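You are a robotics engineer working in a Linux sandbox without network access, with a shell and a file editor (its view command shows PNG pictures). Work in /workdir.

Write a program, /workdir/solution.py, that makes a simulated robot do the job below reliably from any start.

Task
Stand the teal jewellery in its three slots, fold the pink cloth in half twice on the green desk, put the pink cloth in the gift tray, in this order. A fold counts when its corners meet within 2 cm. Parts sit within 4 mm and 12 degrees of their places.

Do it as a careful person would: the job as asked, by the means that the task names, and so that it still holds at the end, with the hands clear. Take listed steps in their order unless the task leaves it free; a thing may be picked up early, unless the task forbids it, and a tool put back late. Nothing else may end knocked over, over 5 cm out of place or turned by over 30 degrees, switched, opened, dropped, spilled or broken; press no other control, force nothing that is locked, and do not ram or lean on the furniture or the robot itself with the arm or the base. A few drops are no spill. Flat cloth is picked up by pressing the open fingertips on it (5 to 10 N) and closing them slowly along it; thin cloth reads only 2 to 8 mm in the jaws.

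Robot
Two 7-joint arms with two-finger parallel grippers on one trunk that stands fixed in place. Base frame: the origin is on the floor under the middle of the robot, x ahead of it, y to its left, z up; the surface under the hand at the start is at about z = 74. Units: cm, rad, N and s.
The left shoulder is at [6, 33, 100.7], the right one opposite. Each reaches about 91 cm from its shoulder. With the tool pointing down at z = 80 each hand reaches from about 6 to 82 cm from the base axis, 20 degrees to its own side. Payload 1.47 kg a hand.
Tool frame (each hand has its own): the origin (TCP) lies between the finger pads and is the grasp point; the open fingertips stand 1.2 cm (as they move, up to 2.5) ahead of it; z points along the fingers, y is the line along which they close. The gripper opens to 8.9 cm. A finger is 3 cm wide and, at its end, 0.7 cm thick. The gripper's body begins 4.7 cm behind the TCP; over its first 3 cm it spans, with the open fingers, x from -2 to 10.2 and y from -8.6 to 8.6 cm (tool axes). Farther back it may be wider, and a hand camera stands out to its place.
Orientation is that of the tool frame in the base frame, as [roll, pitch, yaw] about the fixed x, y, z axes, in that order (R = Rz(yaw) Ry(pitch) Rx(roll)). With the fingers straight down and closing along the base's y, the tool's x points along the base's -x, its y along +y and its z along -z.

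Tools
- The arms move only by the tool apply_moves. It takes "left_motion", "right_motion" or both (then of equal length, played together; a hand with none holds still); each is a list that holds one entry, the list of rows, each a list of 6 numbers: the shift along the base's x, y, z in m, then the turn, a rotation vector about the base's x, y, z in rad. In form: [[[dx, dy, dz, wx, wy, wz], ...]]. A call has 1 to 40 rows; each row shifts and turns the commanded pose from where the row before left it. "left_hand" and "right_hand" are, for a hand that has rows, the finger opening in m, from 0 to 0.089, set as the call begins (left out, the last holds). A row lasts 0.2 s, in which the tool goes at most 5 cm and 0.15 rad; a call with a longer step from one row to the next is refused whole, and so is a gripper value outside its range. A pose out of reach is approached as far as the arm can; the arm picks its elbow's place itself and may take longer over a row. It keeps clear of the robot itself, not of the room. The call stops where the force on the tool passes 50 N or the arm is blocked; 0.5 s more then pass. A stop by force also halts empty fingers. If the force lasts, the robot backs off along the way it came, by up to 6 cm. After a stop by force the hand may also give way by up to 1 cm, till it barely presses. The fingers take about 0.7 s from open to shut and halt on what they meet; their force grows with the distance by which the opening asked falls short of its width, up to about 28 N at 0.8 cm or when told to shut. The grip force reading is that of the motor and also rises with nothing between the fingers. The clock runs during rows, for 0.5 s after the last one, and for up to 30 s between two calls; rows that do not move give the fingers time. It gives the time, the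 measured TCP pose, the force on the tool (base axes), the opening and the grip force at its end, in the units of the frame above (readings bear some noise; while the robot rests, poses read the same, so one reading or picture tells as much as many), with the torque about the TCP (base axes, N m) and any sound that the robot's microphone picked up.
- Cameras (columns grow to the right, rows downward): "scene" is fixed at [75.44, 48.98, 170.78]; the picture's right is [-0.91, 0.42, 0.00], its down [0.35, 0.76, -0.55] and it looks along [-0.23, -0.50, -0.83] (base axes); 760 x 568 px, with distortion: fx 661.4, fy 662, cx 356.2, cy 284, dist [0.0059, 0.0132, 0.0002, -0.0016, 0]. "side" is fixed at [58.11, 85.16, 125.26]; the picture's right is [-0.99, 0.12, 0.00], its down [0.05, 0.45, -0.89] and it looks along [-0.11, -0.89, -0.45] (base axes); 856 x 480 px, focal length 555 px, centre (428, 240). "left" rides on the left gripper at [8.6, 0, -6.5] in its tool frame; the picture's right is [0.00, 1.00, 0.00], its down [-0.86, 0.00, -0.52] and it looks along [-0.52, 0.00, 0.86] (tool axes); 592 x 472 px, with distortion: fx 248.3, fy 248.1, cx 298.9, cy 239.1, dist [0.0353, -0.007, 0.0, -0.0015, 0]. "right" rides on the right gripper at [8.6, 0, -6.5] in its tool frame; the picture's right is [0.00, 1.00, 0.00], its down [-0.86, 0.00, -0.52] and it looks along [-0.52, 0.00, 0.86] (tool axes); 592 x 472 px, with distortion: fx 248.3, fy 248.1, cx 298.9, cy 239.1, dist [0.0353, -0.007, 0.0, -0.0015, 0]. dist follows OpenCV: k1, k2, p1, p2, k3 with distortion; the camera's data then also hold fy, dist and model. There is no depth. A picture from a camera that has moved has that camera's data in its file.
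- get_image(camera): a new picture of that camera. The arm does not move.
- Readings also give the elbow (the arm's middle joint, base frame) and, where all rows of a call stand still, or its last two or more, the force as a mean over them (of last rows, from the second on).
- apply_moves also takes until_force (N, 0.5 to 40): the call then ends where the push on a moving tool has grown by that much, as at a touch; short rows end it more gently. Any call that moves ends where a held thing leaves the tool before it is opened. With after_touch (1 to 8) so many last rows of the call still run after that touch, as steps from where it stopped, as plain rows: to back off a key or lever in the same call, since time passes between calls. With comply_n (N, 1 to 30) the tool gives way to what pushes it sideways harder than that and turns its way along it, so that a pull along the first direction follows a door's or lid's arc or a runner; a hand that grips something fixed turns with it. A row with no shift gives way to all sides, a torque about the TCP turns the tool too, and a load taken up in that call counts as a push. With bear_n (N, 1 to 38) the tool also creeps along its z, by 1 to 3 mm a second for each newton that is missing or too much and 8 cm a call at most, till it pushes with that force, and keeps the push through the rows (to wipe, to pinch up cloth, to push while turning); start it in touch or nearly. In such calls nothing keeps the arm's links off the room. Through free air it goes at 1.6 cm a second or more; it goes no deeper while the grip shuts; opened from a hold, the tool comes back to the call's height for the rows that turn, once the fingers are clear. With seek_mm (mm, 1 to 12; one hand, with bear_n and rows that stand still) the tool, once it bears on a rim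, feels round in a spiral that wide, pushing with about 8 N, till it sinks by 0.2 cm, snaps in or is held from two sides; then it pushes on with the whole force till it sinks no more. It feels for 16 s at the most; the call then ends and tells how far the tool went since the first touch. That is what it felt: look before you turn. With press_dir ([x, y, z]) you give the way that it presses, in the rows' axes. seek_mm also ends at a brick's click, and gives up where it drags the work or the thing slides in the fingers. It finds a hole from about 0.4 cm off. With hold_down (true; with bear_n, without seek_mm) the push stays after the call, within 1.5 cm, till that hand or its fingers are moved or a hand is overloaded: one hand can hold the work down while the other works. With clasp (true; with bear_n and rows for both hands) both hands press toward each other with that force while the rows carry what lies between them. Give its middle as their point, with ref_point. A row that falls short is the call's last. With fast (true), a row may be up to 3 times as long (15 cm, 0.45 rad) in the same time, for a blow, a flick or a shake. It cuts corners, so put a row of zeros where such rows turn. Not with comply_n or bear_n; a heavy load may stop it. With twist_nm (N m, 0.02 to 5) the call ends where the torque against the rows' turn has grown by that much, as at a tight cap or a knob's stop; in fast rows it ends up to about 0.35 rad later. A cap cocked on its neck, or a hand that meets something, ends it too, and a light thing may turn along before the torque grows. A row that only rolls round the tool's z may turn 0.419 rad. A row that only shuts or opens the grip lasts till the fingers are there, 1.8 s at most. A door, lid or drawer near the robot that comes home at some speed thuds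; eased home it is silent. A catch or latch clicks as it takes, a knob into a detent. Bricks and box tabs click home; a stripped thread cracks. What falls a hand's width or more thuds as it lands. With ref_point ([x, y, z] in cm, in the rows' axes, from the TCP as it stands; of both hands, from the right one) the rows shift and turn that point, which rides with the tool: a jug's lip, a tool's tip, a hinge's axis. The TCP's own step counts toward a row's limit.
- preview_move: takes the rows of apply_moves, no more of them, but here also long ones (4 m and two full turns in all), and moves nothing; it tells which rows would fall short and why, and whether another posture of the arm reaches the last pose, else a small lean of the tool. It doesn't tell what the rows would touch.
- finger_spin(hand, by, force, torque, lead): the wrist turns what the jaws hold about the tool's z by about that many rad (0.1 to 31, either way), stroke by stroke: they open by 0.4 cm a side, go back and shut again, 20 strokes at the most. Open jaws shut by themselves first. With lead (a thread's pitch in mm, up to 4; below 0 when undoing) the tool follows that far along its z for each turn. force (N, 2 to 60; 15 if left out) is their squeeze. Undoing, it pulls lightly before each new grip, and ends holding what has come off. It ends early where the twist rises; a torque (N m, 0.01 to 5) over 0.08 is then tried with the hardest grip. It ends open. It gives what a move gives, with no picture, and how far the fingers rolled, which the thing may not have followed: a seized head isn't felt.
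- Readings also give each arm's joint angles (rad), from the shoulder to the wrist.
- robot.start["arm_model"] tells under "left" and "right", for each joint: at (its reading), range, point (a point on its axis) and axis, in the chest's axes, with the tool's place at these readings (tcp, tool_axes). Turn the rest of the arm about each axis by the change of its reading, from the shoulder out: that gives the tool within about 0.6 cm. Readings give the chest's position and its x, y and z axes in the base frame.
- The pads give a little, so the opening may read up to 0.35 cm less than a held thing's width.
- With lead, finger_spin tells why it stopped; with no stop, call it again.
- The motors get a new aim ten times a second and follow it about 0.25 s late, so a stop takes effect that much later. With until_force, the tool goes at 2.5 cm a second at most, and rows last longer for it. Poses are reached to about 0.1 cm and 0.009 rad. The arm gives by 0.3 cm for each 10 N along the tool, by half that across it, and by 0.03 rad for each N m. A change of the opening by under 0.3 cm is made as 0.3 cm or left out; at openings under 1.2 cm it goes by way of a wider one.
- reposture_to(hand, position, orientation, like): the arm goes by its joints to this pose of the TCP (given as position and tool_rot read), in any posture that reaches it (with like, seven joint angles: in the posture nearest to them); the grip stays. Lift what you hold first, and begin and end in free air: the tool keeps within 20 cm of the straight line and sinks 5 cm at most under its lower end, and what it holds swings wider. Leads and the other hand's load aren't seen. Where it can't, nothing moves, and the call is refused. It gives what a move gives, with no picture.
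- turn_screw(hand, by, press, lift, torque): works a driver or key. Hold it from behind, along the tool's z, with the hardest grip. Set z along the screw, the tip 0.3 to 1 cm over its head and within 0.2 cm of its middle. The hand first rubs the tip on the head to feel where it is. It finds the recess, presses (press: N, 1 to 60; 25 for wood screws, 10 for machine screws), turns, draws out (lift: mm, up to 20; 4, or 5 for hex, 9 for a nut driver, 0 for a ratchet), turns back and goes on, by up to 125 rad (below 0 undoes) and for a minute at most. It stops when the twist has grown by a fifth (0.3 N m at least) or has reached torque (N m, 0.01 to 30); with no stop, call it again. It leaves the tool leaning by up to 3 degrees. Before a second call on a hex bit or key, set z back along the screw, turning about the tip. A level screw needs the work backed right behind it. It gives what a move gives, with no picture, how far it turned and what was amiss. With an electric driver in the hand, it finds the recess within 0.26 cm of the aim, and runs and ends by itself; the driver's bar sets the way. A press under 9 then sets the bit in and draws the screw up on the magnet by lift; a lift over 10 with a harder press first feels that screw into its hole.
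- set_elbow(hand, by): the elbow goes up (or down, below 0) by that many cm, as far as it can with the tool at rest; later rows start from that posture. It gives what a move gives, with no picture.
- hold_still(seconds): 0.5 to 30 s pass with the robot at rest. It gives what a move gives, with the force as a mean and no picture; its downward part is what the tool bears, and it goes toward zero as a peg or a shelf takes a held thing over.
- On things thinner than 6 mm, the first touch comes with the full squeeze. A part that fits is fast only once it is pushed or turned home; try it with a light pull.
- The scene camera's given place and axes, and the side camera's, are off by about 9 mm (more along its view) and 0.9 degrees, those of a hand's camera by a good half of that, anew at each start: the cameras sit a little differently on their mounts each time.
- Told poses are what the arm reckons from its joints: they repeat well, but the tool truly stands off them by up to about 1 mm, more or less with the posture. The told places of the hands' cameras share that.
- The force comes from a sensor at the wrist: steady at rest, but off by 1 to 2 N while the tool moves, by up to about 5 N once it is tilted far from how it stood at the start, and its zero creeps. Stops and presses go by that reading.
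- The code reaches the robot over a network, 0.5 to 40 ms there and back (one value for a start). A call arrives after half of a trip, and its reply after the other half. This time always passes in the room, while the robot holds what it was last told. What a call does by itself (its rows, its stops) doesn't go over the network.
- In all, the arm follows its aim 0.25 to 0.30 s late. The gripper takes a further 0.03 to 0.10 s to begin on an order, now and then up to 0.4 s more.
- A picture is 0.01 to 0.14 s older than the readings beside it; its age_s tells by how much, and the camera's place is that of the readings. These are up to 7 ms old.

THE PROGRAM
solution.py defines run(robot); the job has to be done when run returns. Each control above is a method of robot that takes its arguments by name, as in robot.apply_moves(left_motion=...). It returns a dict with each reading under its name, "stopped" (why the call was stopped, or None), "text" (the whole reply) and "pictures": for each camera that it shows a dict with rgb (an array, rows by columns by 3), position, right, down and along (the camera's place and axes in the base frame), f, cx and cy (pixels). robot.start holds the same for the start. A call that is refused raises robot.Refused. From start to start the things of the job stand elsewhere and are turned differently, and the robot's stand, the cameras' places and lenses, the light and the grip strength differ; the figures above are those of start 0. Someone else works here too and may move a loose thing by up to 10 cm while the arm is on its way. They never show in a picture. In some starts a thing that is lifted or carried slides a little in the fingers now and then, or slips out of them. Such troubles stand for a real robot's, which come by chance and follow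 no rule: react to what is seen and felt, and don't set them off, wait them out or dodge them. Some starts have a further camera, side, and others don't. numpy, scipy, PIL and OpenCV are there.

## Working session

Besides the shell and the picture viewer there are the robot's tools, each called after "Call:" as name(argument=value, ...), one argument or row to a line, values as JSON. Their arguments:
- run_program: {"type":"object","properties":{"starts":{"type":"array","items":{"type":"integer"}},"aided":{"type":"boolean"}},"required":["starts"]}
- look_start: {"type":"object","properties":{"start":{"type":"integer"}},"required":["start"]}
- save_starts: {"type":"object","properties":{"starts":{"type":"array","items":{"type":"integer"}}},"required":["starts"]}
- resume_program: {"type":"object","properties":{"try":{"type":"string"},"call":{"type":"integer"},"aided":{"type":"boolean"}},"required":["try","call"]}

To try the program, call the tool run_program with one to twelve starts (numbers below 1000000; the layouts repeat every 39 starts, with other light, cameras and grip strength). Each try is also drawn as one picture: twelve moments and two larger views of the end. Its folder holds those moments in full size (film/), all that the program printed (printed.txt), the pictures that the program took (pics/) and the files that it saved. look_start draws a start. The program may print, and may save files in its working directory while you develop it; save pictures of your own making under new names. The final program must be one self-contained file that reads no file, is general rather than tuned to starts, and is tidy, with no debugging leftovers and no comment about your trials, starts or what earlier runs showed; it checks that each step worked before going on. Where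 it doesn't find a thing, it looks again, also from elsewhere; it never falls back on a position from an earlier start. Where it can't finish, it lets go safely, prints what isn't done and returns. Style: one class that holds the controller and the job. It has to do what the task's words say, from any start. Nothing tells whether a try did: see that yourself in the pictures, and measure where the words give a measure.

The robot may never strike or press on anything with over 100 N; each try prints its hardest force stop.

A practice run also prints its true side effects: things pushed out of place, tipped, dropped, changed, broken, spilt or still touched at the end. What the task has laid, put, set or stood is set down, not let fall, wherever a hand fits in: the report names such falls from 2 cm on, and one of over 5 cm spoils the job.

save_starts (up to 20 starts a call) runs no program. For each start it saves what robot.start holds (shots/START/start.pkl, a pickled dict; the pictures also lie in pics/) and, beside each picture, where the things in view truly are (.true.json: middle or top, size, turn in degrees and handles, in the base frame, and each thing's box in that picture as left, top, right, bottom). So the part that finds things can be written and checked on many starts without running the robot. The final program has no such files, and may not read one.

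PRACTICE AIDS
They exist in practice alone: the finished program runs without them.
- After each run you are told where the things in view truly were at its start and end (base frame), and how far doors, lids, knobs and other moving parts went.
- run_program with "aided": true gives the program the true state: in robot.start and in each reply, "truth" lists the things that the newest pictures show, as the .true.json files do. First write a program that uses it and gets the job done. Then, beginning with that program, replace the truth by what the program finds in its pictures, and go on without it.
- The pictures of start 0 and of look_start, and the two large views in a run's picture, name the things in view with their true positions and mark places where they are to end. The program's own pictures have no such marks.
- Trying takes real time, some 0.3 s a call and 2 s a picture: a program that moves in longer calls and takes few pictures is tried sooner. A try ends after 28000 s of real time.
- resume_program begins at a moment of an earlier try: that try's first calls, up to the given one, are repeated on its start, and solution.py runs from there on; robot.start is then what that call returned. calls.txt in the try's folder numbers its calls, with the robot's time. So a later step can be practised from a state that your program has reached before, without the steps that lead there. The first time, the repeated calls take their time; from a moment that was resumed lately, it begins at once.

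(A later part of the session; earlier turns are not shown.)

View /workdir/view/a.png

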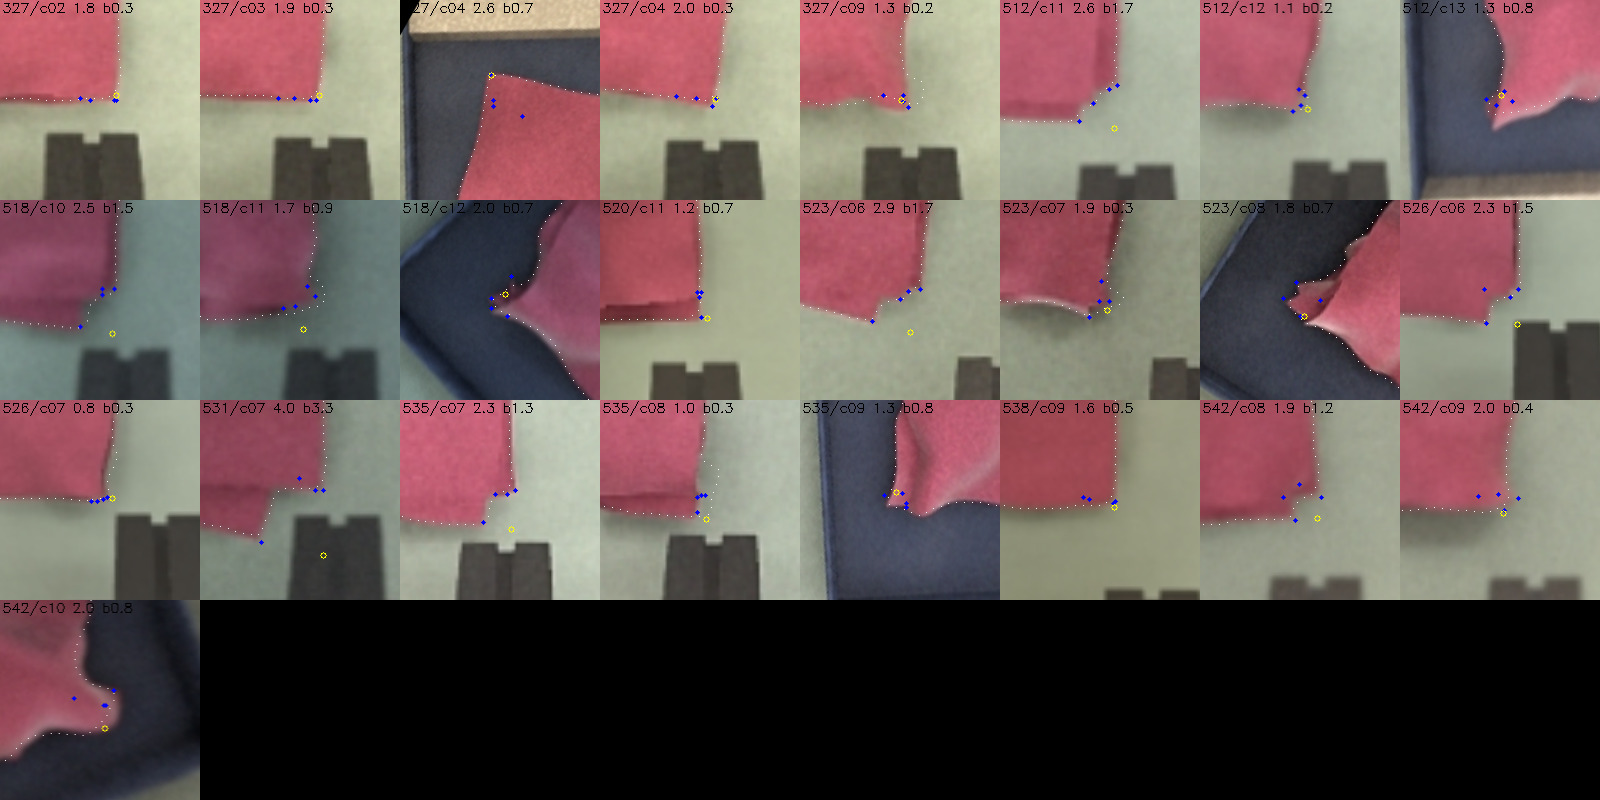

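```bash
cd /workdir; python3 - <<'EOF'
import cv2,glob,numpy as np
rows=[]
for s in (507,510,516,520):
    ims=[cv2.resize(cv2.imread(f),(230,230)) for f in sorted(glob.glob(f'runs/123_start{s}/c*_top.jpg'))[:8]]
    while len(ims)<8: ims.append(ims[0]*0)
    rows.append(np.hstack(ims))
cv2.imwrite('view/a.png',np.vstack(rows))
EOF
for s in 507 510 516; do echo == $s; grep -v "^   " runs/123_start$s/log.txt | grep -E "PINCH|span|opening|NEAT| square" | sed -E 's/np.float64//g; s/\(([0-9]\.[0-9])[0-9]*\)/\1/g; s/ +/ /g; s/#[0-9]+ //; s/^ ?[0-9.]+ //' | sed -E "s/span ([0-9.]+).*/span \1/; s/'left'/l/; s/'right'/r/" | grep -v "^NEAT" | tr '\n' ';' | cut -c1-900; echo; done
```

```text
== 507
opening 4.0;PINCH [r] 0.17 0.2;PINCH [l] 0.31;span 24.8;opening 4.0;PINCH [l, r] 0.28 0.28;span 20.84;opening 4.6;PINCH [l, r] 0.31 0.36;span 16.05;opening 4.6;PINCH [l, r] 0.2 1.12;span 17.8;opening 3.3;PINCH [r] 0.17 0.2;PINCH [l] 0.2;span 21.88;opening 4.6;PINCH [l, r] 0.2 0.28;span 20.45;opening 4.0;PINCH [l, r] 0.25 0.25;span 23.57;opening 4.0;PINCH [l, r] 0.25 0.25;span 20.42;

== 510
opening 4.0;PINCH [r] 0.0 0.24;PINCH [l] 0.19;span 11.69;opening 3.65;PINCH [l, r] 0.24 0.24;span 18.08;opening 4.0;PINCH [l, r] 0.19 0.32;span 23.83;opening 4.0;PINCH [l, r] 0.19 0.24;span 20.42;opening 3.65;PINCH [l, r] 0.19 0.19;span 20.42;opening 4.6;PINCH [l, r] 0.27 0.19;span 18.84;opening 4.6;PINCH [l] 0.35 0.16;PINCH [r] 0.19;span 17.48;opening 3.3;PINCH [l, r] 0.19 0.19;span 18.84;

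== 516
opening 4.0;PINCH [l, r] 0.29 0.4;span 12.38;opening 3.65;PINCH [l, r] 0.21 0.29;span 14.32;opening 3.3;PINCH [] 0.0 0.15;PINCH [l] 0.36;PINCH [r] 0.29;span 8.52;opening 3.3;PINCH [] 0.15;PINCH [l] 0.32;opening 3.3;PINCH [] 0.15;PINCH [l] 0.44;opening 3.3;PINCH [r] 0.15 0.21;PINCH [l] 0.29;span 23.09;opening 4.0;PINCH [l, r] 0.36 1.08;span 22.08;
```

View /workdir/view/a.png

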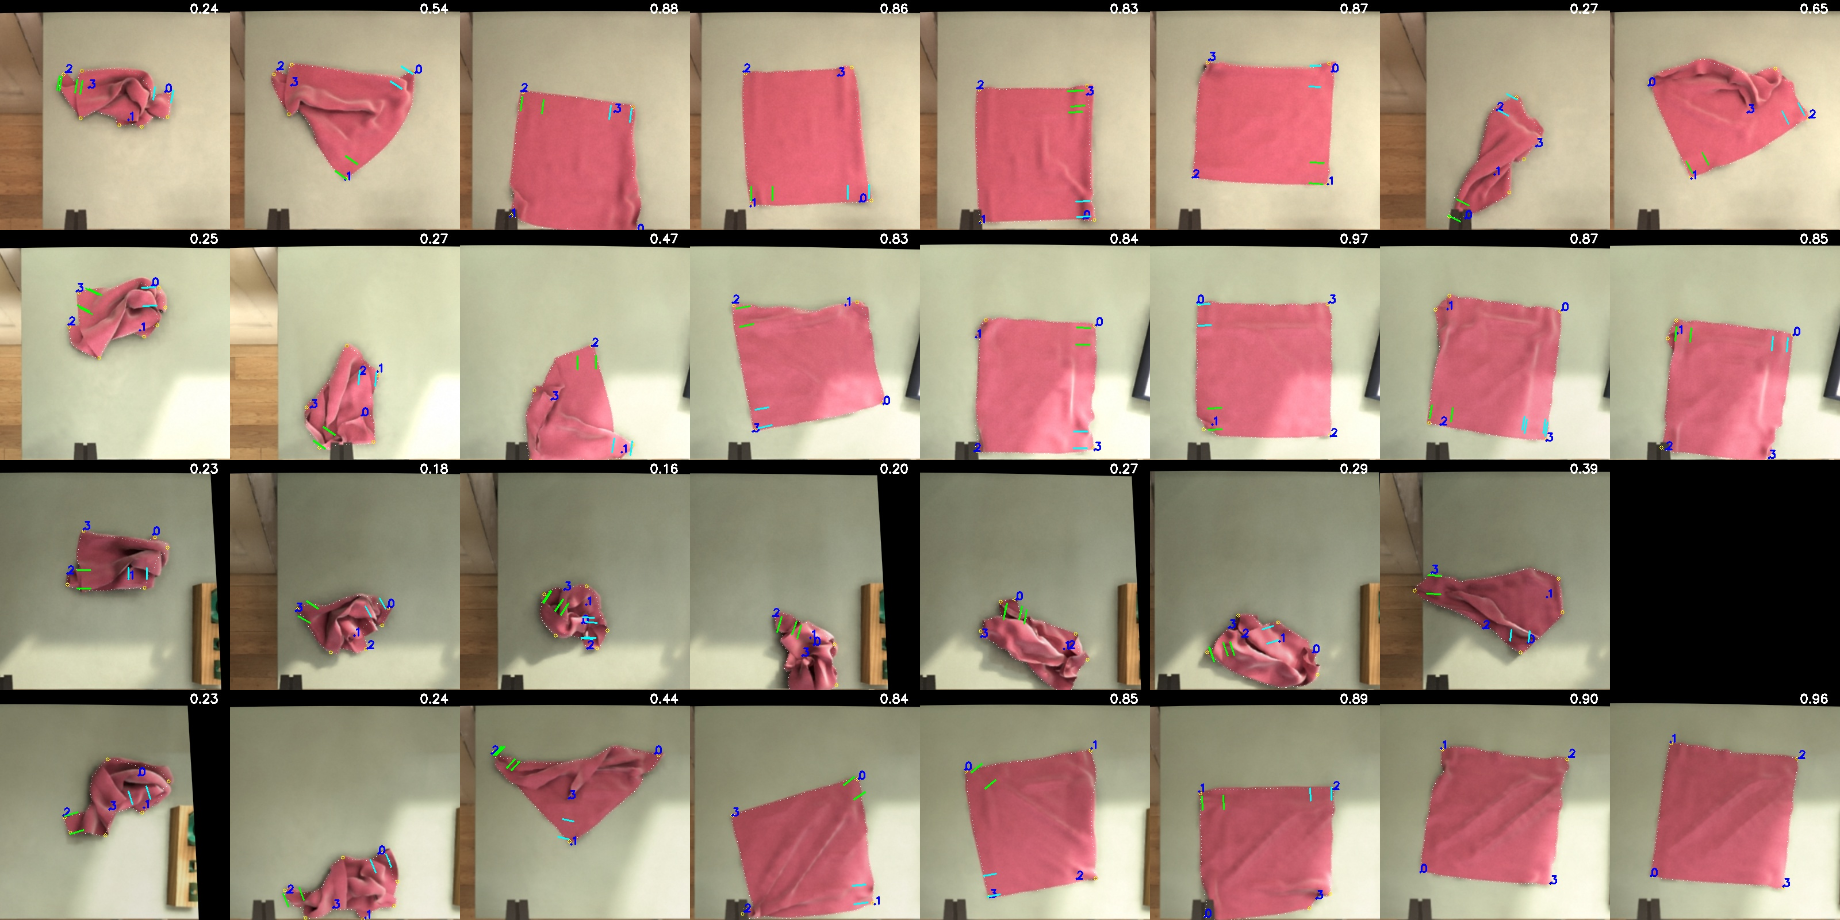

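```bash
cd /workdir/dev; wc -l part_*.py; cat part_cloth.py
```

```text
  575 part_cloth.py
   82 part_debug.py
  185 part_head.py
  443 part_jewel.py
  144 part_motion.py
   35 part_tail.py
  244 part_vision.py
 1708 total

    # -------------------------------------------------------- seeing the cloth

    def free_from(self):
        """The y from which on the hands are clear of the things on the desk and of the robot's right shoulder."""
        taken = [place(self.pose[name], np.array([(-x, y, 0), (x, y, 0), (x, -y, 0), (-x, -y, 0)]))[:, 1].max()
                 for name, (x, y) in (("tray", TRAY_HALF), ("rest", REST_HALF))]
        taken += [centre[1] + PIECES[name]["radius"] * abs(axis[0]) + 8 for name, centre, axis in self.others(None)]
        return max(*taken, -22, 14 - self.pose["desk"][0] + DESK_HALF[0])

    def bench(self):
        """The middle of the front edge of the desk's free part."""
        desk = self.pose["desk"]
        return np.array([desk[0] - DESK_HALF[0], min(self.free_from() + 22, desk[1] + DESK_HALF[1] - 17), DESK_Z])

    def cloth_outline(self, views, z=DESK_Z + 0.2):
        """The outline of the cloth as all the views show it, as evenly spaced points going anticlockwise, or None."""
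        desk, cell = self.pose["desk"], 0.125
        low, high = desk[:2] - DESK_HALF - 4, desk[:2] + DESK_HALF + 4
        pink, other = False, False
        for view in views:
            _, here, free = self.from_above(view, low, high, cell, z, "pink", "free")
            pink, other = pink | here & free, other | ~here & free
        contours = cv2.findContours(grow(grow(pink & ~other, 3), -3).astype(np.uint8), cv2.RETR_EXTERNAL,
                                    cv2.CHAIN_APPROX_NONE)[0]
        contour = max(contours, key=cv2.contourArea, default=None)
        if contour is None or cv2.contourArea(contour) * cell ** 2 < 30:
            return None
        points = gaussian_filter1d(low + contour[:, 0, ::-1] * cell, 1.5, axis=0, mode="wrap")
        way = np.r_[0, np.cumsum(np.linalg.norm(np.diff(points, axis=0), axis=1))]
        even = np.arange(0, way[-1], 0.2)
        return np.c_[np.interp(even, way, points[:, 0]), np.interp(even, way, points[:, 1]), np.full(len(even), z)]

    def look_at_cloth(self):
        """The cloth's outline, looked for on the free part of the desk first."""
        if self.now["clock"] > PATIENCE:
            raise RuntimeError("the cloth does not come out neat")
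        bench = self.bench()
        for left, right in ((14, -14), (14, -40), (26, -55)):
            goals = {hand: (bench + [7, aside, 31], tool(0, np.radians(29))) for hand, aside in zip(SIDE, (left, right))}
            self.travel(goals, width=0)
            for hand in SIDE:
                if self.twisted(hand):
                    self.unwind(hand, *goals[hand])
            outline = self.cloth_outline([self.picture(hand) for hand in SIDE])
            if outline is not None and outline[:, 1].mean() > bench[1] + right - 12:
                return outline
        raise RuntimeError("the cloth was not found")

    @staticmethod
    def tips(outline):
        """Where an outline juts out, each with the direction inward and how much it looks like a corner of the cloth."""
        def bend(points):
            before, after = (heading((np.roll(outline, by, 0) - outline).T) for by in (points, -points))
            return (before - after) % (2 * np.pi), after

        (angles, onward), (fine, _) = bend(14), bend(5)
        merits = np.linalg.norm(outline - outline.mean(0), axis=1) / 5 - 1.7 * fine
        return [dict(point=outline[i], along=0.2 * i, merit=merits[i], inward=unit(onward[i] + angles[i] / 2))
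                for i in np.flatnonzero((angles == minimum_filter1d(angles, 21, mode="wrap")) & (angles < 2.4))]

    @staticmethod
    def quadrangle(outline):
        """The corners at which the four sides of an outline would meet, anticlockwise from the near left one."""
        corners = np.c_[cv2.boxPoints(cv2.minAreaRect(np.float32(outline[:, :2]))), np.full(4, DESK_Z)]
        corners = corners[np.argsort((heading((corners - corners.mean(0)).T) - np.pi / 2) % (2 * np.pi))]
        for _ in range(2):
            lines = []
            for start, end in zip(corners, np.roll(corners, -1, 0)):
                along, inward, _ = unplace((*start[:2], heading(end - start)), outline).T
                length = np.linalg.norm(end - start)
                side = (abs(along - length / 2) < 0.4 * length) & (inward < np.ptp(inward) / 4)
                points = outline[side] if side.sum() > 5 else np.array([start, end])
                dx, dy, x, y = cv2.fitLine(np.float32(points[:, :2]), cv2.DIST_L12, 0, 0.01, 0.01).ravel()
                lines.append(np.cross([x, y, 1], [x + dx, y + dy, 1]))
            meetings = np.cross(np.roll(lines, 1, 0), lines)
            corners[:, :2] = meetings[:, :2] / meetings[:, 2:]
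        return corners

    def corners(self, outline):
        """The points at which an outline's four corners truly end."""
        frame = self.quadrangle(outline)
        ways = heading((np.roll(frame, -1, 0) - frame).T)
        inward = np.array([unit(way + wrap(before + np.pi - way) / 2) for way, before in zip(ways, np.roll(ways, 1))])
        return outline[np.argmin(outline @ inward.T, axis=0)] - 0.3 * inward

    def measure(self, outline, folds):
        """How much longer the outline's sides are than with so many folds, and how blunt its corners are."""
        corners = self.corners(outline)
        excess = np.linalg.norm(np.roll(corners, -1, 0) - corners, axis=1) - np.tile(FOLDED[folds], 2)
        return excess, np.linalg.norm(self.quadrangle(outline)[:, None] - outline, axis=2).min(1)

    def neat(self, outline, folds, slack=0):
        """Whether an outline is that of the cloth lying flat, folded so many times with its corners together."""
        (excess, blunt), (short, long, rounded) = self.measure(outline, folds), np.add(NEAT[folds], slack)
        self.note("NEAT", folds, excess, blunt, self.shown(outline))
        return excess.min() > -short and excess.max() < long and blunt.max() < rounded

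    # -------------------------------------------------------- holding the cloth

    def leaning(self, hand, point, facing, toward=None, swing=0 * UP, most=70):
        """The tool pose with its fingertips at a point and swung as wished, leaning on `toward` as its reach asks."""
        toward = bearing(hand, point) if toward is None else toward
        swings = (swing + tilt * unit(toward) for tilt in np.radians(range(0, most + 1, 5)))
        options = (tool(facing, np.linalg.norm(swing), heading(swing)) for swing in swings)
        axes = max(options, key=lambda axes: min(self.spare(hand, point - TIP * axes[:, 2], axes, 4), 2.5))
        return point - TIP * axes[:, 2], axes

    def unhindered(self, position, axes, opening):
        """Whether the hand, with its fingertips on the cloth, is over the desk and clear of what stands there."""
        tips = position + np.array([(x, y * opening / 2, TIP) for x in (-FINGER, FINGER) for y in (-1, 0, 1)]) @ axes.T
        body = position + hull(opening) @ axes.T
        return (self.on_desk(tips, 0.3).all() and (tips[:, 2] - self.ground(None, tips, 1.3)).min() > -1
                and (body[:, 2] - self.ground(None, body, 3)).min() > 0.5)

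    def plan_pinch(self, hand, point, facing, lean=0, freedom=(0, 20, -20, 40, -40, 60, -60)):
        """A tool pose that pinches a point with both fingers alike, facing as nearly as it can as wished, or None."""
        point = at(point, self.ground(None, point[None])[0])
        for facing in facing + np.radians(freedom):
            toward = facing if np.cos(facing - bearing(hand, point)) > 0 else facing + np.pi
            pose = tips_on(point, self.leaning(hand, point, facing, toward, lean * unit(facing), 35)[1])
            if self.spare(hand, *pose, 5) > 0.8 and self.unhindered(*pose, 5):
                return pose
        return None

    def fingertips(self, hand):
        return self.position(hand) + TIP * self.axes(hand)[:, 2]

    def holding(self, hands=SIDE):
        return [hand for hand in hands if 0.11 < self.opening(hand) < 1.8]

    def press(self, poses, push):
        """Lower the fingertips onto the cloth and bear on it; the options that keep the push up."""
        self.move({hand: [(p + (tip_at(self.opening(hand)) - TIP + 0.3) * UP, axes)] for hand, (p, axes) in poses.items()},
                  step=0.5, until_force=3)
        pressing = dict(bear_n=push, press_dir=[0, 0, -1])
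        self.grip(poses, None, **pressing)
        return pressing

    def rocking(self, hand):
        """The level axis across the fingers' stroke, times the torque about it at the fingertips."""
        across = unit(heading(self.axes(hand)[:, 1]) + np.pi / 2)
        lever = tip_at(self.opening(hand)) * self.axes(hand)[:, 2] / 100
        return across * (across @ (self.now[hand + "_torque"] - np.cross(lever, self.force(hand))))

    def press_evenly(self, poses, push):
        """Press the open fingertips on the cloth and rock each hand till both of its fingers bear alike."""
        unloaded = dict.fromkeys(poses, 0)
        for _ in range(2):
            self.grip(poses, None, rows=2)
            unloaded = {hand: unloaded[hand] + self.rocking(hand) / 2 for hand in poses}
        pressing = self.press(poses, push)
        for rad_per_nm in (0.05, 0.04, 0.03):
            self.note("rock", np.array([(self.rocking(h) - unloaded[h]) @ self.axes(h)[:, 0] for h in poses]))
            turns = {hand: rad_per_nm * (self.rocking(hand) - unloaded[hand]) for hand in poses}
            self.call("apply_moves", **pressing,
                      **{hand + "_motion": [[[0, 0, 0, *turns[hand]], [0] * 6, [0] * 6]] for hand in poses})
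        self.note("rock", np.array([(self.rocking(h) - unloaded[h]) @ self.axes(h)[:, 0] for h in poses]), 'end')
        return pressing

    def hover(self, poses, *heights):
        """Bring the hands down through heights above tool poses; true if they get there."""
        self.move({hand: [(p + height * UP, axes) for height in heights] for hand, (p, axes) in poses.items()}, step=2)
        return all(self.arrived(hand, p + heights[-1] * UP, 0.8) for hand, (p, _) in poses.items())

    @staticmethod
    def outward(places):
        """For each hand the level direction away from the other one, if there is another."""
        middle = np.mean(list(places.values()), 0)
        return {hand: (len(places) - 1) * unit(heading(point - middle)) for hand, point in places.items()}

    def pinch(self, poses, opening, push, gather=0, narrow=0):
        """Press the open fingertips on the cloth, shut them along it and lift a little; the hands that hold it.

        Two hands first slide toward each other by `gather`, which leaves cloth for their inner fingers to take up.
        From the opening `narrow` on, they shut bit by bit and barely bear, which takes the cloth evenly from both sides.
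        """
        outward = self.outward({hand: p for hand, (p, _) in poses.items()})
        self.travel({hand: (p + 9 * UP + 4 * outward[hand], axes) for hand, (p, axes) in poses.items()}, width=opening)
        if self.hover(poses, 5, 1.2):
            pressing = self.press_evenly(poses, push)
            if gather:
                self.move({hand: [(self.position(hand) - gather * outward[hand], None)] for hand in poses},
                          step=0.7, **pressing)
            self.grip(poses, narrow, rows=1, **pressing)
            self.note("shut", *map(self.opening, poses))
            if narrow:
                self.grip(poses, None, **dict(pressing, bear_n=1))
                for width in (1.4, 0.8, 0):
                    self.grip(poses, width, rows=1)
        self.move({hand: [(at(self.position(hand) - 0.4 * (not narrow) * outward[hand], p[2] + 2.5), None)]
                   for hand, (p, _) in poses.items()}, step=0.8)
        return [hand for hand in self.holding(poses) if self.opening(hand) > 0.17 or narrow]

    def withdraw(self, hands):
        """Let go of the cloth and lift the hands away from it and from each other."""
        if self.holding(hands):
            self.grip(hands, 4.4, rows=2)
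        outward = self.outward({hand: self.position(hand) for hand in hands})
        self.move({hand: [(self.position(hand) + 4 * UP, None), (self.position(hand) + 9 * UP + 5 * way, None)]
                   for hand, way in outward.items()}, step=2.5)

    def smooth_out(self, poses, outward):
        """Bear on the cloth and slide each hand's outer finger along it, which draws ridges flat."""
        pressing = self.press(poses, 4)
        drifts = {hand: 2.4 * np.sign(axes[:, 1] @ outward[hand]) * axes[:, 1] for hand, (_, axes) in poses.items()}
        self.move({hand: [(self.position(hand) + at(drift, 0), None)] for hand, drift in drifts.items()},
                  step=0.8, width=5, **pressing)

    def carry(self, path, grips, **options):
        """Move the hands' middle through points, each hand at its (offset, facing); true if they keep the cloth."""
        self.move({hand: [self.leaning(hand, point + offset, facing) for point in path]
                   for hand, (offset, facing) in grips.items()}, **options)
        return self.holding(grips) == list(grips)

    def pair_paths(self, stations, trail=0, slack=0):
        """Tool paths that carry both hands as one to the first station (middle, way ahead), and on through the rest."""
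        left, right = (self.fingertips(hand) for hand in SIDE)
        middle, ahead = (left + right) / 2, wrap(heading(left - right) - np.pi / 2)
        first = zip(np.linspace(at(middle, stations[0][0][2]), stations[0][0], 9), np.linspace(ahead, stations[0][1], 9))
        stations, paths = [*first, *stations[1:]], {hand: [] for hand in SIDE}
        for hand in SIDE:
            swing, facing = swing_and_facing(self.axes(hand))
            offset = (self.fingertips(hand) - middle) * (1 - slack / np.linalg.norm(left - right))
            for k, (point, way) in enumerate(stations):
                turned = turn(UP * (way - ahead))
                lean = turned @ np.cross(UP, swing) - trail * min(k / 8, 1) * unit(way)
                paths[hand].append(self.leaning(hand, point + turned @ offset, facing + way - ahead, swing=lean))
        return {hand: path[:9] for hand, path in paths.items()}, {hand: path[9:] for hand, path in paths.items()}

    # ------------------------------------------------------ spreading the cloth

    def plan_pair(self, spots):
        """Poses that pinch two spots, with the hands turned and leaning so that they clear each other, or None."""
        grips = [(0, 0), (30, 0), (-30, 0), (60, 0), (90, 0), (-60, 0), (-90, 0), (70, -20), (90, -20)]
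        line = heading(spots["left"] - spots["right"])
        ahead = wrap(line - np.pi / 2)
        if abs(ahead) > (1.65 if np.linalg.norm(spots["left"] - spots["right"]) > 20.5 else 0.95):
            return None
        options = [[(rank, pose) for rank, (outward, lean) in enumerate(np.radians(grips))
< truncated lines 250-315 >
... {hand: (0 * UP, swing_and_facing(self.axes(hand))[1])}
        if self.carry([at(self.fingertips(hand), DESK_Z + height) for height in (15, 40)], grips, step=3):
            self.lay_out(grips, [start + gone * (end - start) + height * UP
                                 for gone, height in ((0, 39), (0.15, 22), (0.5, 7))], end)

    def spread_by_two(self, middle, length):
        """Lift the cloth in both hands, pull it taut between them and lay it out; `length` of it hangs below them.

        Cloth that trails behind the hands is drawn over the desk's front edge, which combs its hem straight.
        Cloth that trails beyond them is drawn toward the robot, gently enough for the hem to land unrolled.
        """
        left, right = (self.fingertips(hand) for hand in SIDE)
        bench, span = self.bench(), np.linalg.norm(left - right)
        if np.cross(left - right, middle - right)[2] > 0:
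            high, *path, end = bench + np.array([(10, 0, length + 4), (-1.5, 0, length + 1), (-1.5, 0, 13), (10, 0, 9),
                                                 (length + 4.5, 0, 0)])
        else:
            start, end = (at((x, bench[1]), DESK_Z) for x in (min(bench[0] + 41, 87), max(bench[0] + 4.5, 31)))
            high = bench + [25, 0, 31]
            path = start + np.array([(0, 0, 26), (0, 0, 23.3), (-8, 0, 21.4), (-15, 0, 19.5), (-21, 0, 15.5)])
        self.move(self.pair_paths([(high, 0)], slack=np.clip(span - 19, 0, 2.5))[0], step=3)
        if len(self.holding()) < 2:
            return
        slack = self.move({hand: [(self.position(hand) + [0, SIDE[hand] * (40 - span) / 2, 0], None)] for hand in SIDE},
                          step=0.25, until_force=2.5)
        span = (self.fingertips("left") - self.fingertips("right"))[1] - 0.8
        self.note("span", span, self.force("left"), self.force("right"))
        if slack or span < 14.5:
            self.grip([min(SIDE, key=self.opening)], 3)
        if len(self.holding()) == 2:
            self.lay_out({hand: (np.array([0, SIDE[hand] * span / 2, 0]), swing_and_facing(self.axes(hand))[1])
                          for hand in SIDE}, path, end)

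    def spread(self, outline, held=(), stalls=0):
        """Take the cloth by its likeliest corners, or if stuck by one, and lay it out anew; where it was let go.

        The narrower the pinch, the likelier it takes only one of several layers.
        """
        shown = self.shown(outline)
        inset, opening = 3.4 if shown > 0.6 else 2.4, 4.6 if shown > 0.85 else 4 - 0.35 * min(stalls, 2)
        stuck = stalls % 5 == 4 and shown < 0.6
        poses = not stuck and self.choose_pair(outline, held, inset) or self.choose_spot(outline)
        self.go_home(*(hand for hand in SIDE if hand not in poses))
        span = np.linalg.norm(np.ptp([position for position, _ in poses.values()], axis=0))
        self.note("opening", opening)
        hands = self.pinch(poses, opening, 8, 2 * (span > 21 and shown > 0.6))
        for hand, (position, axes) in poses.items():
            if hand not in hands:
                self.pinch({hand: (position + 0.8 * unit(heading(outline.mean(0) - position)), axes)}, 4.6, 12)
        if self.holding(poses) == list(poses):
            if len(poses) == 2:
                self.spread_by_two(outline.mean(0), 30 - inset)
            if len(self.holding(poses)) == 1:
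                self.spread_by_one(*self.holding(poses))
        held = [at(self.fingertips(hand), DESK_Z) for hand in poses]
        self.withdraw(list(poses))
        return held

    def plan_touch(self, hand, corner, middle):
        """A tool pose with the shut fingertips on the cloth just within a corner, or None."""
        spots = [at(corner + inset * unit(heading(middle - corner)), DESK_Z) for inset in (2, 3, 4)]
        poses = (tips_on(spot, self.leaning(hand, spot, facing, most=45)[1])
                 for facing in (SIDE[hand] * np.pi / 4, 0) for spot in spots)
        return next((pose for pose in poses if self.spare(hand, *pose, 0) > 0.5 and self.unhindered(*pose, 0)), None)

    def pull_apart(self, corners, pair, by):
        """Bear on two corners of the cloth and slide each away from the other; false if they are out of reach."""
        ends = {hand: corners[corner] for hand, corner in zip(SIDE, pair)}
        poses = {hand: self.plan_touch(hand, end, corners.mean(0)) for hand, end in ends.items()}
        if None in poses.values():
            self.note('SKIP')
            return False
        self.travel({hand: (p + 5 * UP, axes) for hand, (p, axes) in poses.items()}, width=0)
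        self.hover(poses, 1.2)
        pressing = self.press(poses, 2.5)
        self.move({hand: [(self.position(hand) + by * way, None)] for hand, way in self.outward(ends).items()},
                  step=0.5, **pressing)
        self.move({hand: [(self.position(hand) + 5 * UP, None)] for hand in SIDE}, step=2)
        self.peek()
        return True

    def square_up(self, outline):
        """Draw the ridges out of the open cloth's sides, or else the skew out of its diagonals; its outline."""
        for slack in (0.5, 0.9, 1.1):
            corners = self.corners(outline)
            spans = np.linalg.norm(corners[:, None] - corners, axis=2)
            pulls = {side: (CLOTH - spans[side]) / 2 + 0.5 for side in ((3, 2), (0, 1), (2, 1), (3, 0))
                     if spans[side] < CLOTH - slack}
            skew = spans[0, 2] - spans[3, 1]
            if not pulls and abs(skew) > 0.5 + slack:
                pulls = {(3, 1) if skew > 0 else (0, 2): 0.22 * abs(skew) + 0.15}
            self.note("square", skew, pulls)
            if slack > 0.5 and max(pulls.values(), default=0) > 1.7:
                break
            if not sum(self.pull_apart(corners, pair, by) for pair, by in pulls.items()):
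                break
            outline = self.look_at_cloth()
        return outline

    @staticmethod
    def shown(outline):
        return cv2.contourArea(np.float32(outline[:, :2])) / CLOTH ** 2

    def flatten(self, outline):
        """Lay the cloth out over and over till it lies open, flat and square; its outline."""
        held, best, stalls, slack = [], 0, 0, 0
        while True:
            excess, blunt = self.measure(outline, 0)
            self.note("NEAT", 0, excess, blunt)
            if self.shown(outline) > 0.85 and excess.min() > -3.5 and blunt.max() < 1.6:
                outline = self.square_up(outline)
                if self.neat(outline, 0, slack):
                    return outline
                slack = min(slack + 0.25, 0.5)
            shown = self.shown(outline)
            stalls = 0 if shown > best + 0.07 or shown < best - 0.3 else stalls + 1
            held, best = self.spread(outline, held, stalls), best if stalls else shown
            outline = self.look_at_cloth()

    # -------------------------------------------------------- folding the cloth

    def draw_down(self, approach, paths):
        """Bring the hanging cloth into place, let it come to rest and draw it down along tool paths."""
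        self.move(approach, step=2.5)
        self.call("hold_still", seconds=0.5)
        self.peek()
        self.move(paths, step=1.8)
        self.peek()

    def brush_off(self, beyond):
        """Let go of a crease and move on past it, so that the rear fingers lay it over forward."""
        self.grip(SIDE, 2.3)
        self.move({hand: [(self.position(hand) + beyond + step, None) for step in (0, 5 * UP, [0, 7 * side, 12])]
                   for hand, side in SIDE.items()}, step=1.8)

    def plan_across(self, corners, grips):
        """Poses that pinch the middles of the left and right sides, with each hand at its (inset, facing, lean), or None."""
        ends = dict(left=(corners[0] + corners[3]) / 2, right=(corners[1] + corners[2]) / 2)
        line = unit(heading(ends["left"] - ends["right"]))
        poses = {hand: self.plan_pinch(hand, ends[hand] - SIDE[hand] * inset * line, heading(facing * line), lean,
                                       (0, 10, -10, 20, -20)) for hand, (inset, facing, lean) in zip(SIDE, grips)}
        return None if None in poses.values() else poses

    def first_fold(self, outline):
        """Lift the cloth by the middles of two hems, turn it a quarter and draw it down to the left, doubled."""
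        poses = self.plan_across(self.corners(outline), [(2.3, 1, 0), (2.3, 1, 0)])
        if poses is None:
            self.spread(outline)
        elif self.pinch(poses, 4, 8) == list(SIDE):
            left_edge = self.pose["desk"][1] + DESK_HALF[1]
            end = at((self.bench()[0] + 17, max(self.free_from() + 27, min(left_edge - 8, 18))), DESK_Z)
            stations = [(end + [0, -back, height], -np.pi / 2) for back, height in FIRST_FOLD]
            self.draw_down(*self.pair_paths(stations, -0.43))
            self.brush_off(np.array([0, 4, 0]))
        else:
            self.withdraw(SIDE)

    def second_fold(self, outline):
        """Lift the strip by the middles of its long sides and draw it over the desk's front edge, doubled."""
        corners = self.corners(outline)
        poses = (self.plan_across(corners, [(2, 1, -0.37), (2.4, -1, 0)])
                 or self.plan_across(corners, [(2, 1, 0), (2.4, -1, -0.37)]))
        if poses and self.pinch(poses, 7.2, 8, narrow=2.4) == list(SIDE):
            edge = at((self.bench()[0], self.free_from() + 16), DESK_Z)
            stations = [(edge + [ahead, 0, height], 0) for ahead, height in SECOND_FOLD]
            self.draw_down(*self.pair_paths(stations, 0.35, -0.1))
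            self.brush_off(np.array([3, 0, 0]))
        elif poses:
            self.withdraw(SIDE)

    def corner_path(self, end, inward, steps):
        """Tool poses for the held corner, each so far toward the cloth's middle from a point and so high above it."""
        poses = (self.leaning("right", end + along * inward + height * UP, heading(inward)) for along, height in steps)
        return [tips_on(position + TIP * axes[:, 2], axes) for position, axes in poses]

    def take_corner(self, outline, push):
        """Take the folded cloth's open corner and lift it; where it lay and the way to the middle from there, or None.

        The half open fingers run onto the corner, so that its hems guide all four layers to the same place between them.
        """
        corners = self.quadrangle(outline)
        corner, inward = corners[1], unit(heading(corners[3] - corners[1]))
        pose = self.plan_pinch("right", corner - 0.5 * inward, heading(inward), 0, (0, 10, -10))
        if pose is None:
            return None
        self.travel({"right": (pose[0] + 5 * UP, pose[1])}, width=4.5)
        self.hover({"right": pose}, 1.2)
        pressing = self.press({"right": pose}, 3)
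        self.shift("right", (1.3 + push) * inward, step=0.5, **pressing)
        self.peek()
        self.grip(["right"], 0, rows=1, **pressing)
        self.peek()
        self.go("right", *self.corner_path(corner, inward, ((6, 4), (11, 14), (16, 22))), step=2.5)
        return (corner, inward) if self.holding(["right"]) else None

    def lay_by_corner(self, approach, path):
        """Let the cloth hang from its open corner, which rounds both creases where they belong, and lay it down."""
        self.draw_down({"right": approach}, {"right": path[:-1]})
        self.go("right", path[-1], step=0.5, until_force=5)
        self.peek()
        self.grip(["right"], 3.6)
        self.shift("right", 8 * UP, step=2)

    def even_up(self, outline):
        """Bring the corners of the folded cloth together and lay it down again where it was."""
        self.go_home("left")
        taken = self.take_corner(outline, self.V['push1'])
        if taken:
            corner, inward = taken
            first, *path = self.corner_path(corner + inward, inward, LAYING)
            self.lay_by_corner([first], path)

    def plan_packing(self):
        """The tool path that lays the cloth along a diagonal of the compartment, clear of the jewellery."""
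        middle, plans = place(self.pose["tray"], COMPARTMENT), []
        for rank, diagonal in enumerate(self.pose["tray"][2] + np.radians([45, 135, -135, -45])):
            path = self.corner_path(middle - 8 * unit(diagonal), unit(diagonal), ((LAYING[0][0], 29), *LAYING))
            body = np.concatenate([position + hull(3.6) @ axes.T for position, axes in path])
            room = min((body[:, 2] - self.ground(None, body, 2.5)).min(), *(self.spare("right", *pose, 3.6) for pose in path))
            lean = np.linalg.norm(swing_and_facing(path[-1][1])[0])
            plans.append((min(room, 1) - lean - rank / 10, path))
        self.note("plan", np.array([p[0] for p in plans]))
        return max(plans, key=lambda plan: plan[0])[1]

    def pack(self, outline):
        """Carry the folded cloth by its open corner into the compartment; true if it lies there neatly."""
        self.go_home("left")
        self.locate("tray", "right")
        if not self.take_corner(outline, self.V['push2']):
            return False
        above, first, *path = self.plan_packing()
        self.lay_by_corner([(at(self.position("right"), above[0][2]), None), above, first], path)
        return self.packed()

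    def packed(self):
        """Look whether the cloth lies folded in the tray's compartment."""
        target, views = place(self.pose["tray"], COMPARTMENT), []
        for facing in (-0.9, 0.9):
            self.travel({"right": self.viewpoint("right", target, bearing("right", target) + facing, 22)}, width=OPEN)
            views.append(self.picture("right"))
            pose = self.search(views[-1], "tray")
            self.note("tray", pose, self.pose["tray"])
            if pose is not None:
                self.pose["tray"] = pose
        outline = self.cloth_outline(views, COMPARTMENT[2] + 0.3)
        if outline is None:
            return False
        reach = np.abs(unplace(self.pose["tray"], outline) - COMPARTMENT)[:, :2].max()
        self.note("reach", reach)
        return self.neat(outline, 2, 0.5) and reach < 10.8

    def fold(self):
        """Fold the cloth twice, looking at it after each step and starting over where it is not neat; its outline."""
        outline = self.look_at_cloth()
        while True:
            outline = self.flatten(outline)
            for step, folds in ((self.first_fold, 1), (self.second_fold, 2), (self.even_up, 2)):
                step(outline)
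                outline = self.look_at_cloth()
                if not self.neat(outline, folds):
                    break
            else:
                return outline

    def fold_and_pack(self):
        while not self.done["put the cloth in the tray"]:
            self.done["fold the cloth twice"] = False
            outline = self.fold()
            self.done["fold the cloth twice"] = True
            self.done["put the cloth in the tray"] = self.pack(outline)
```

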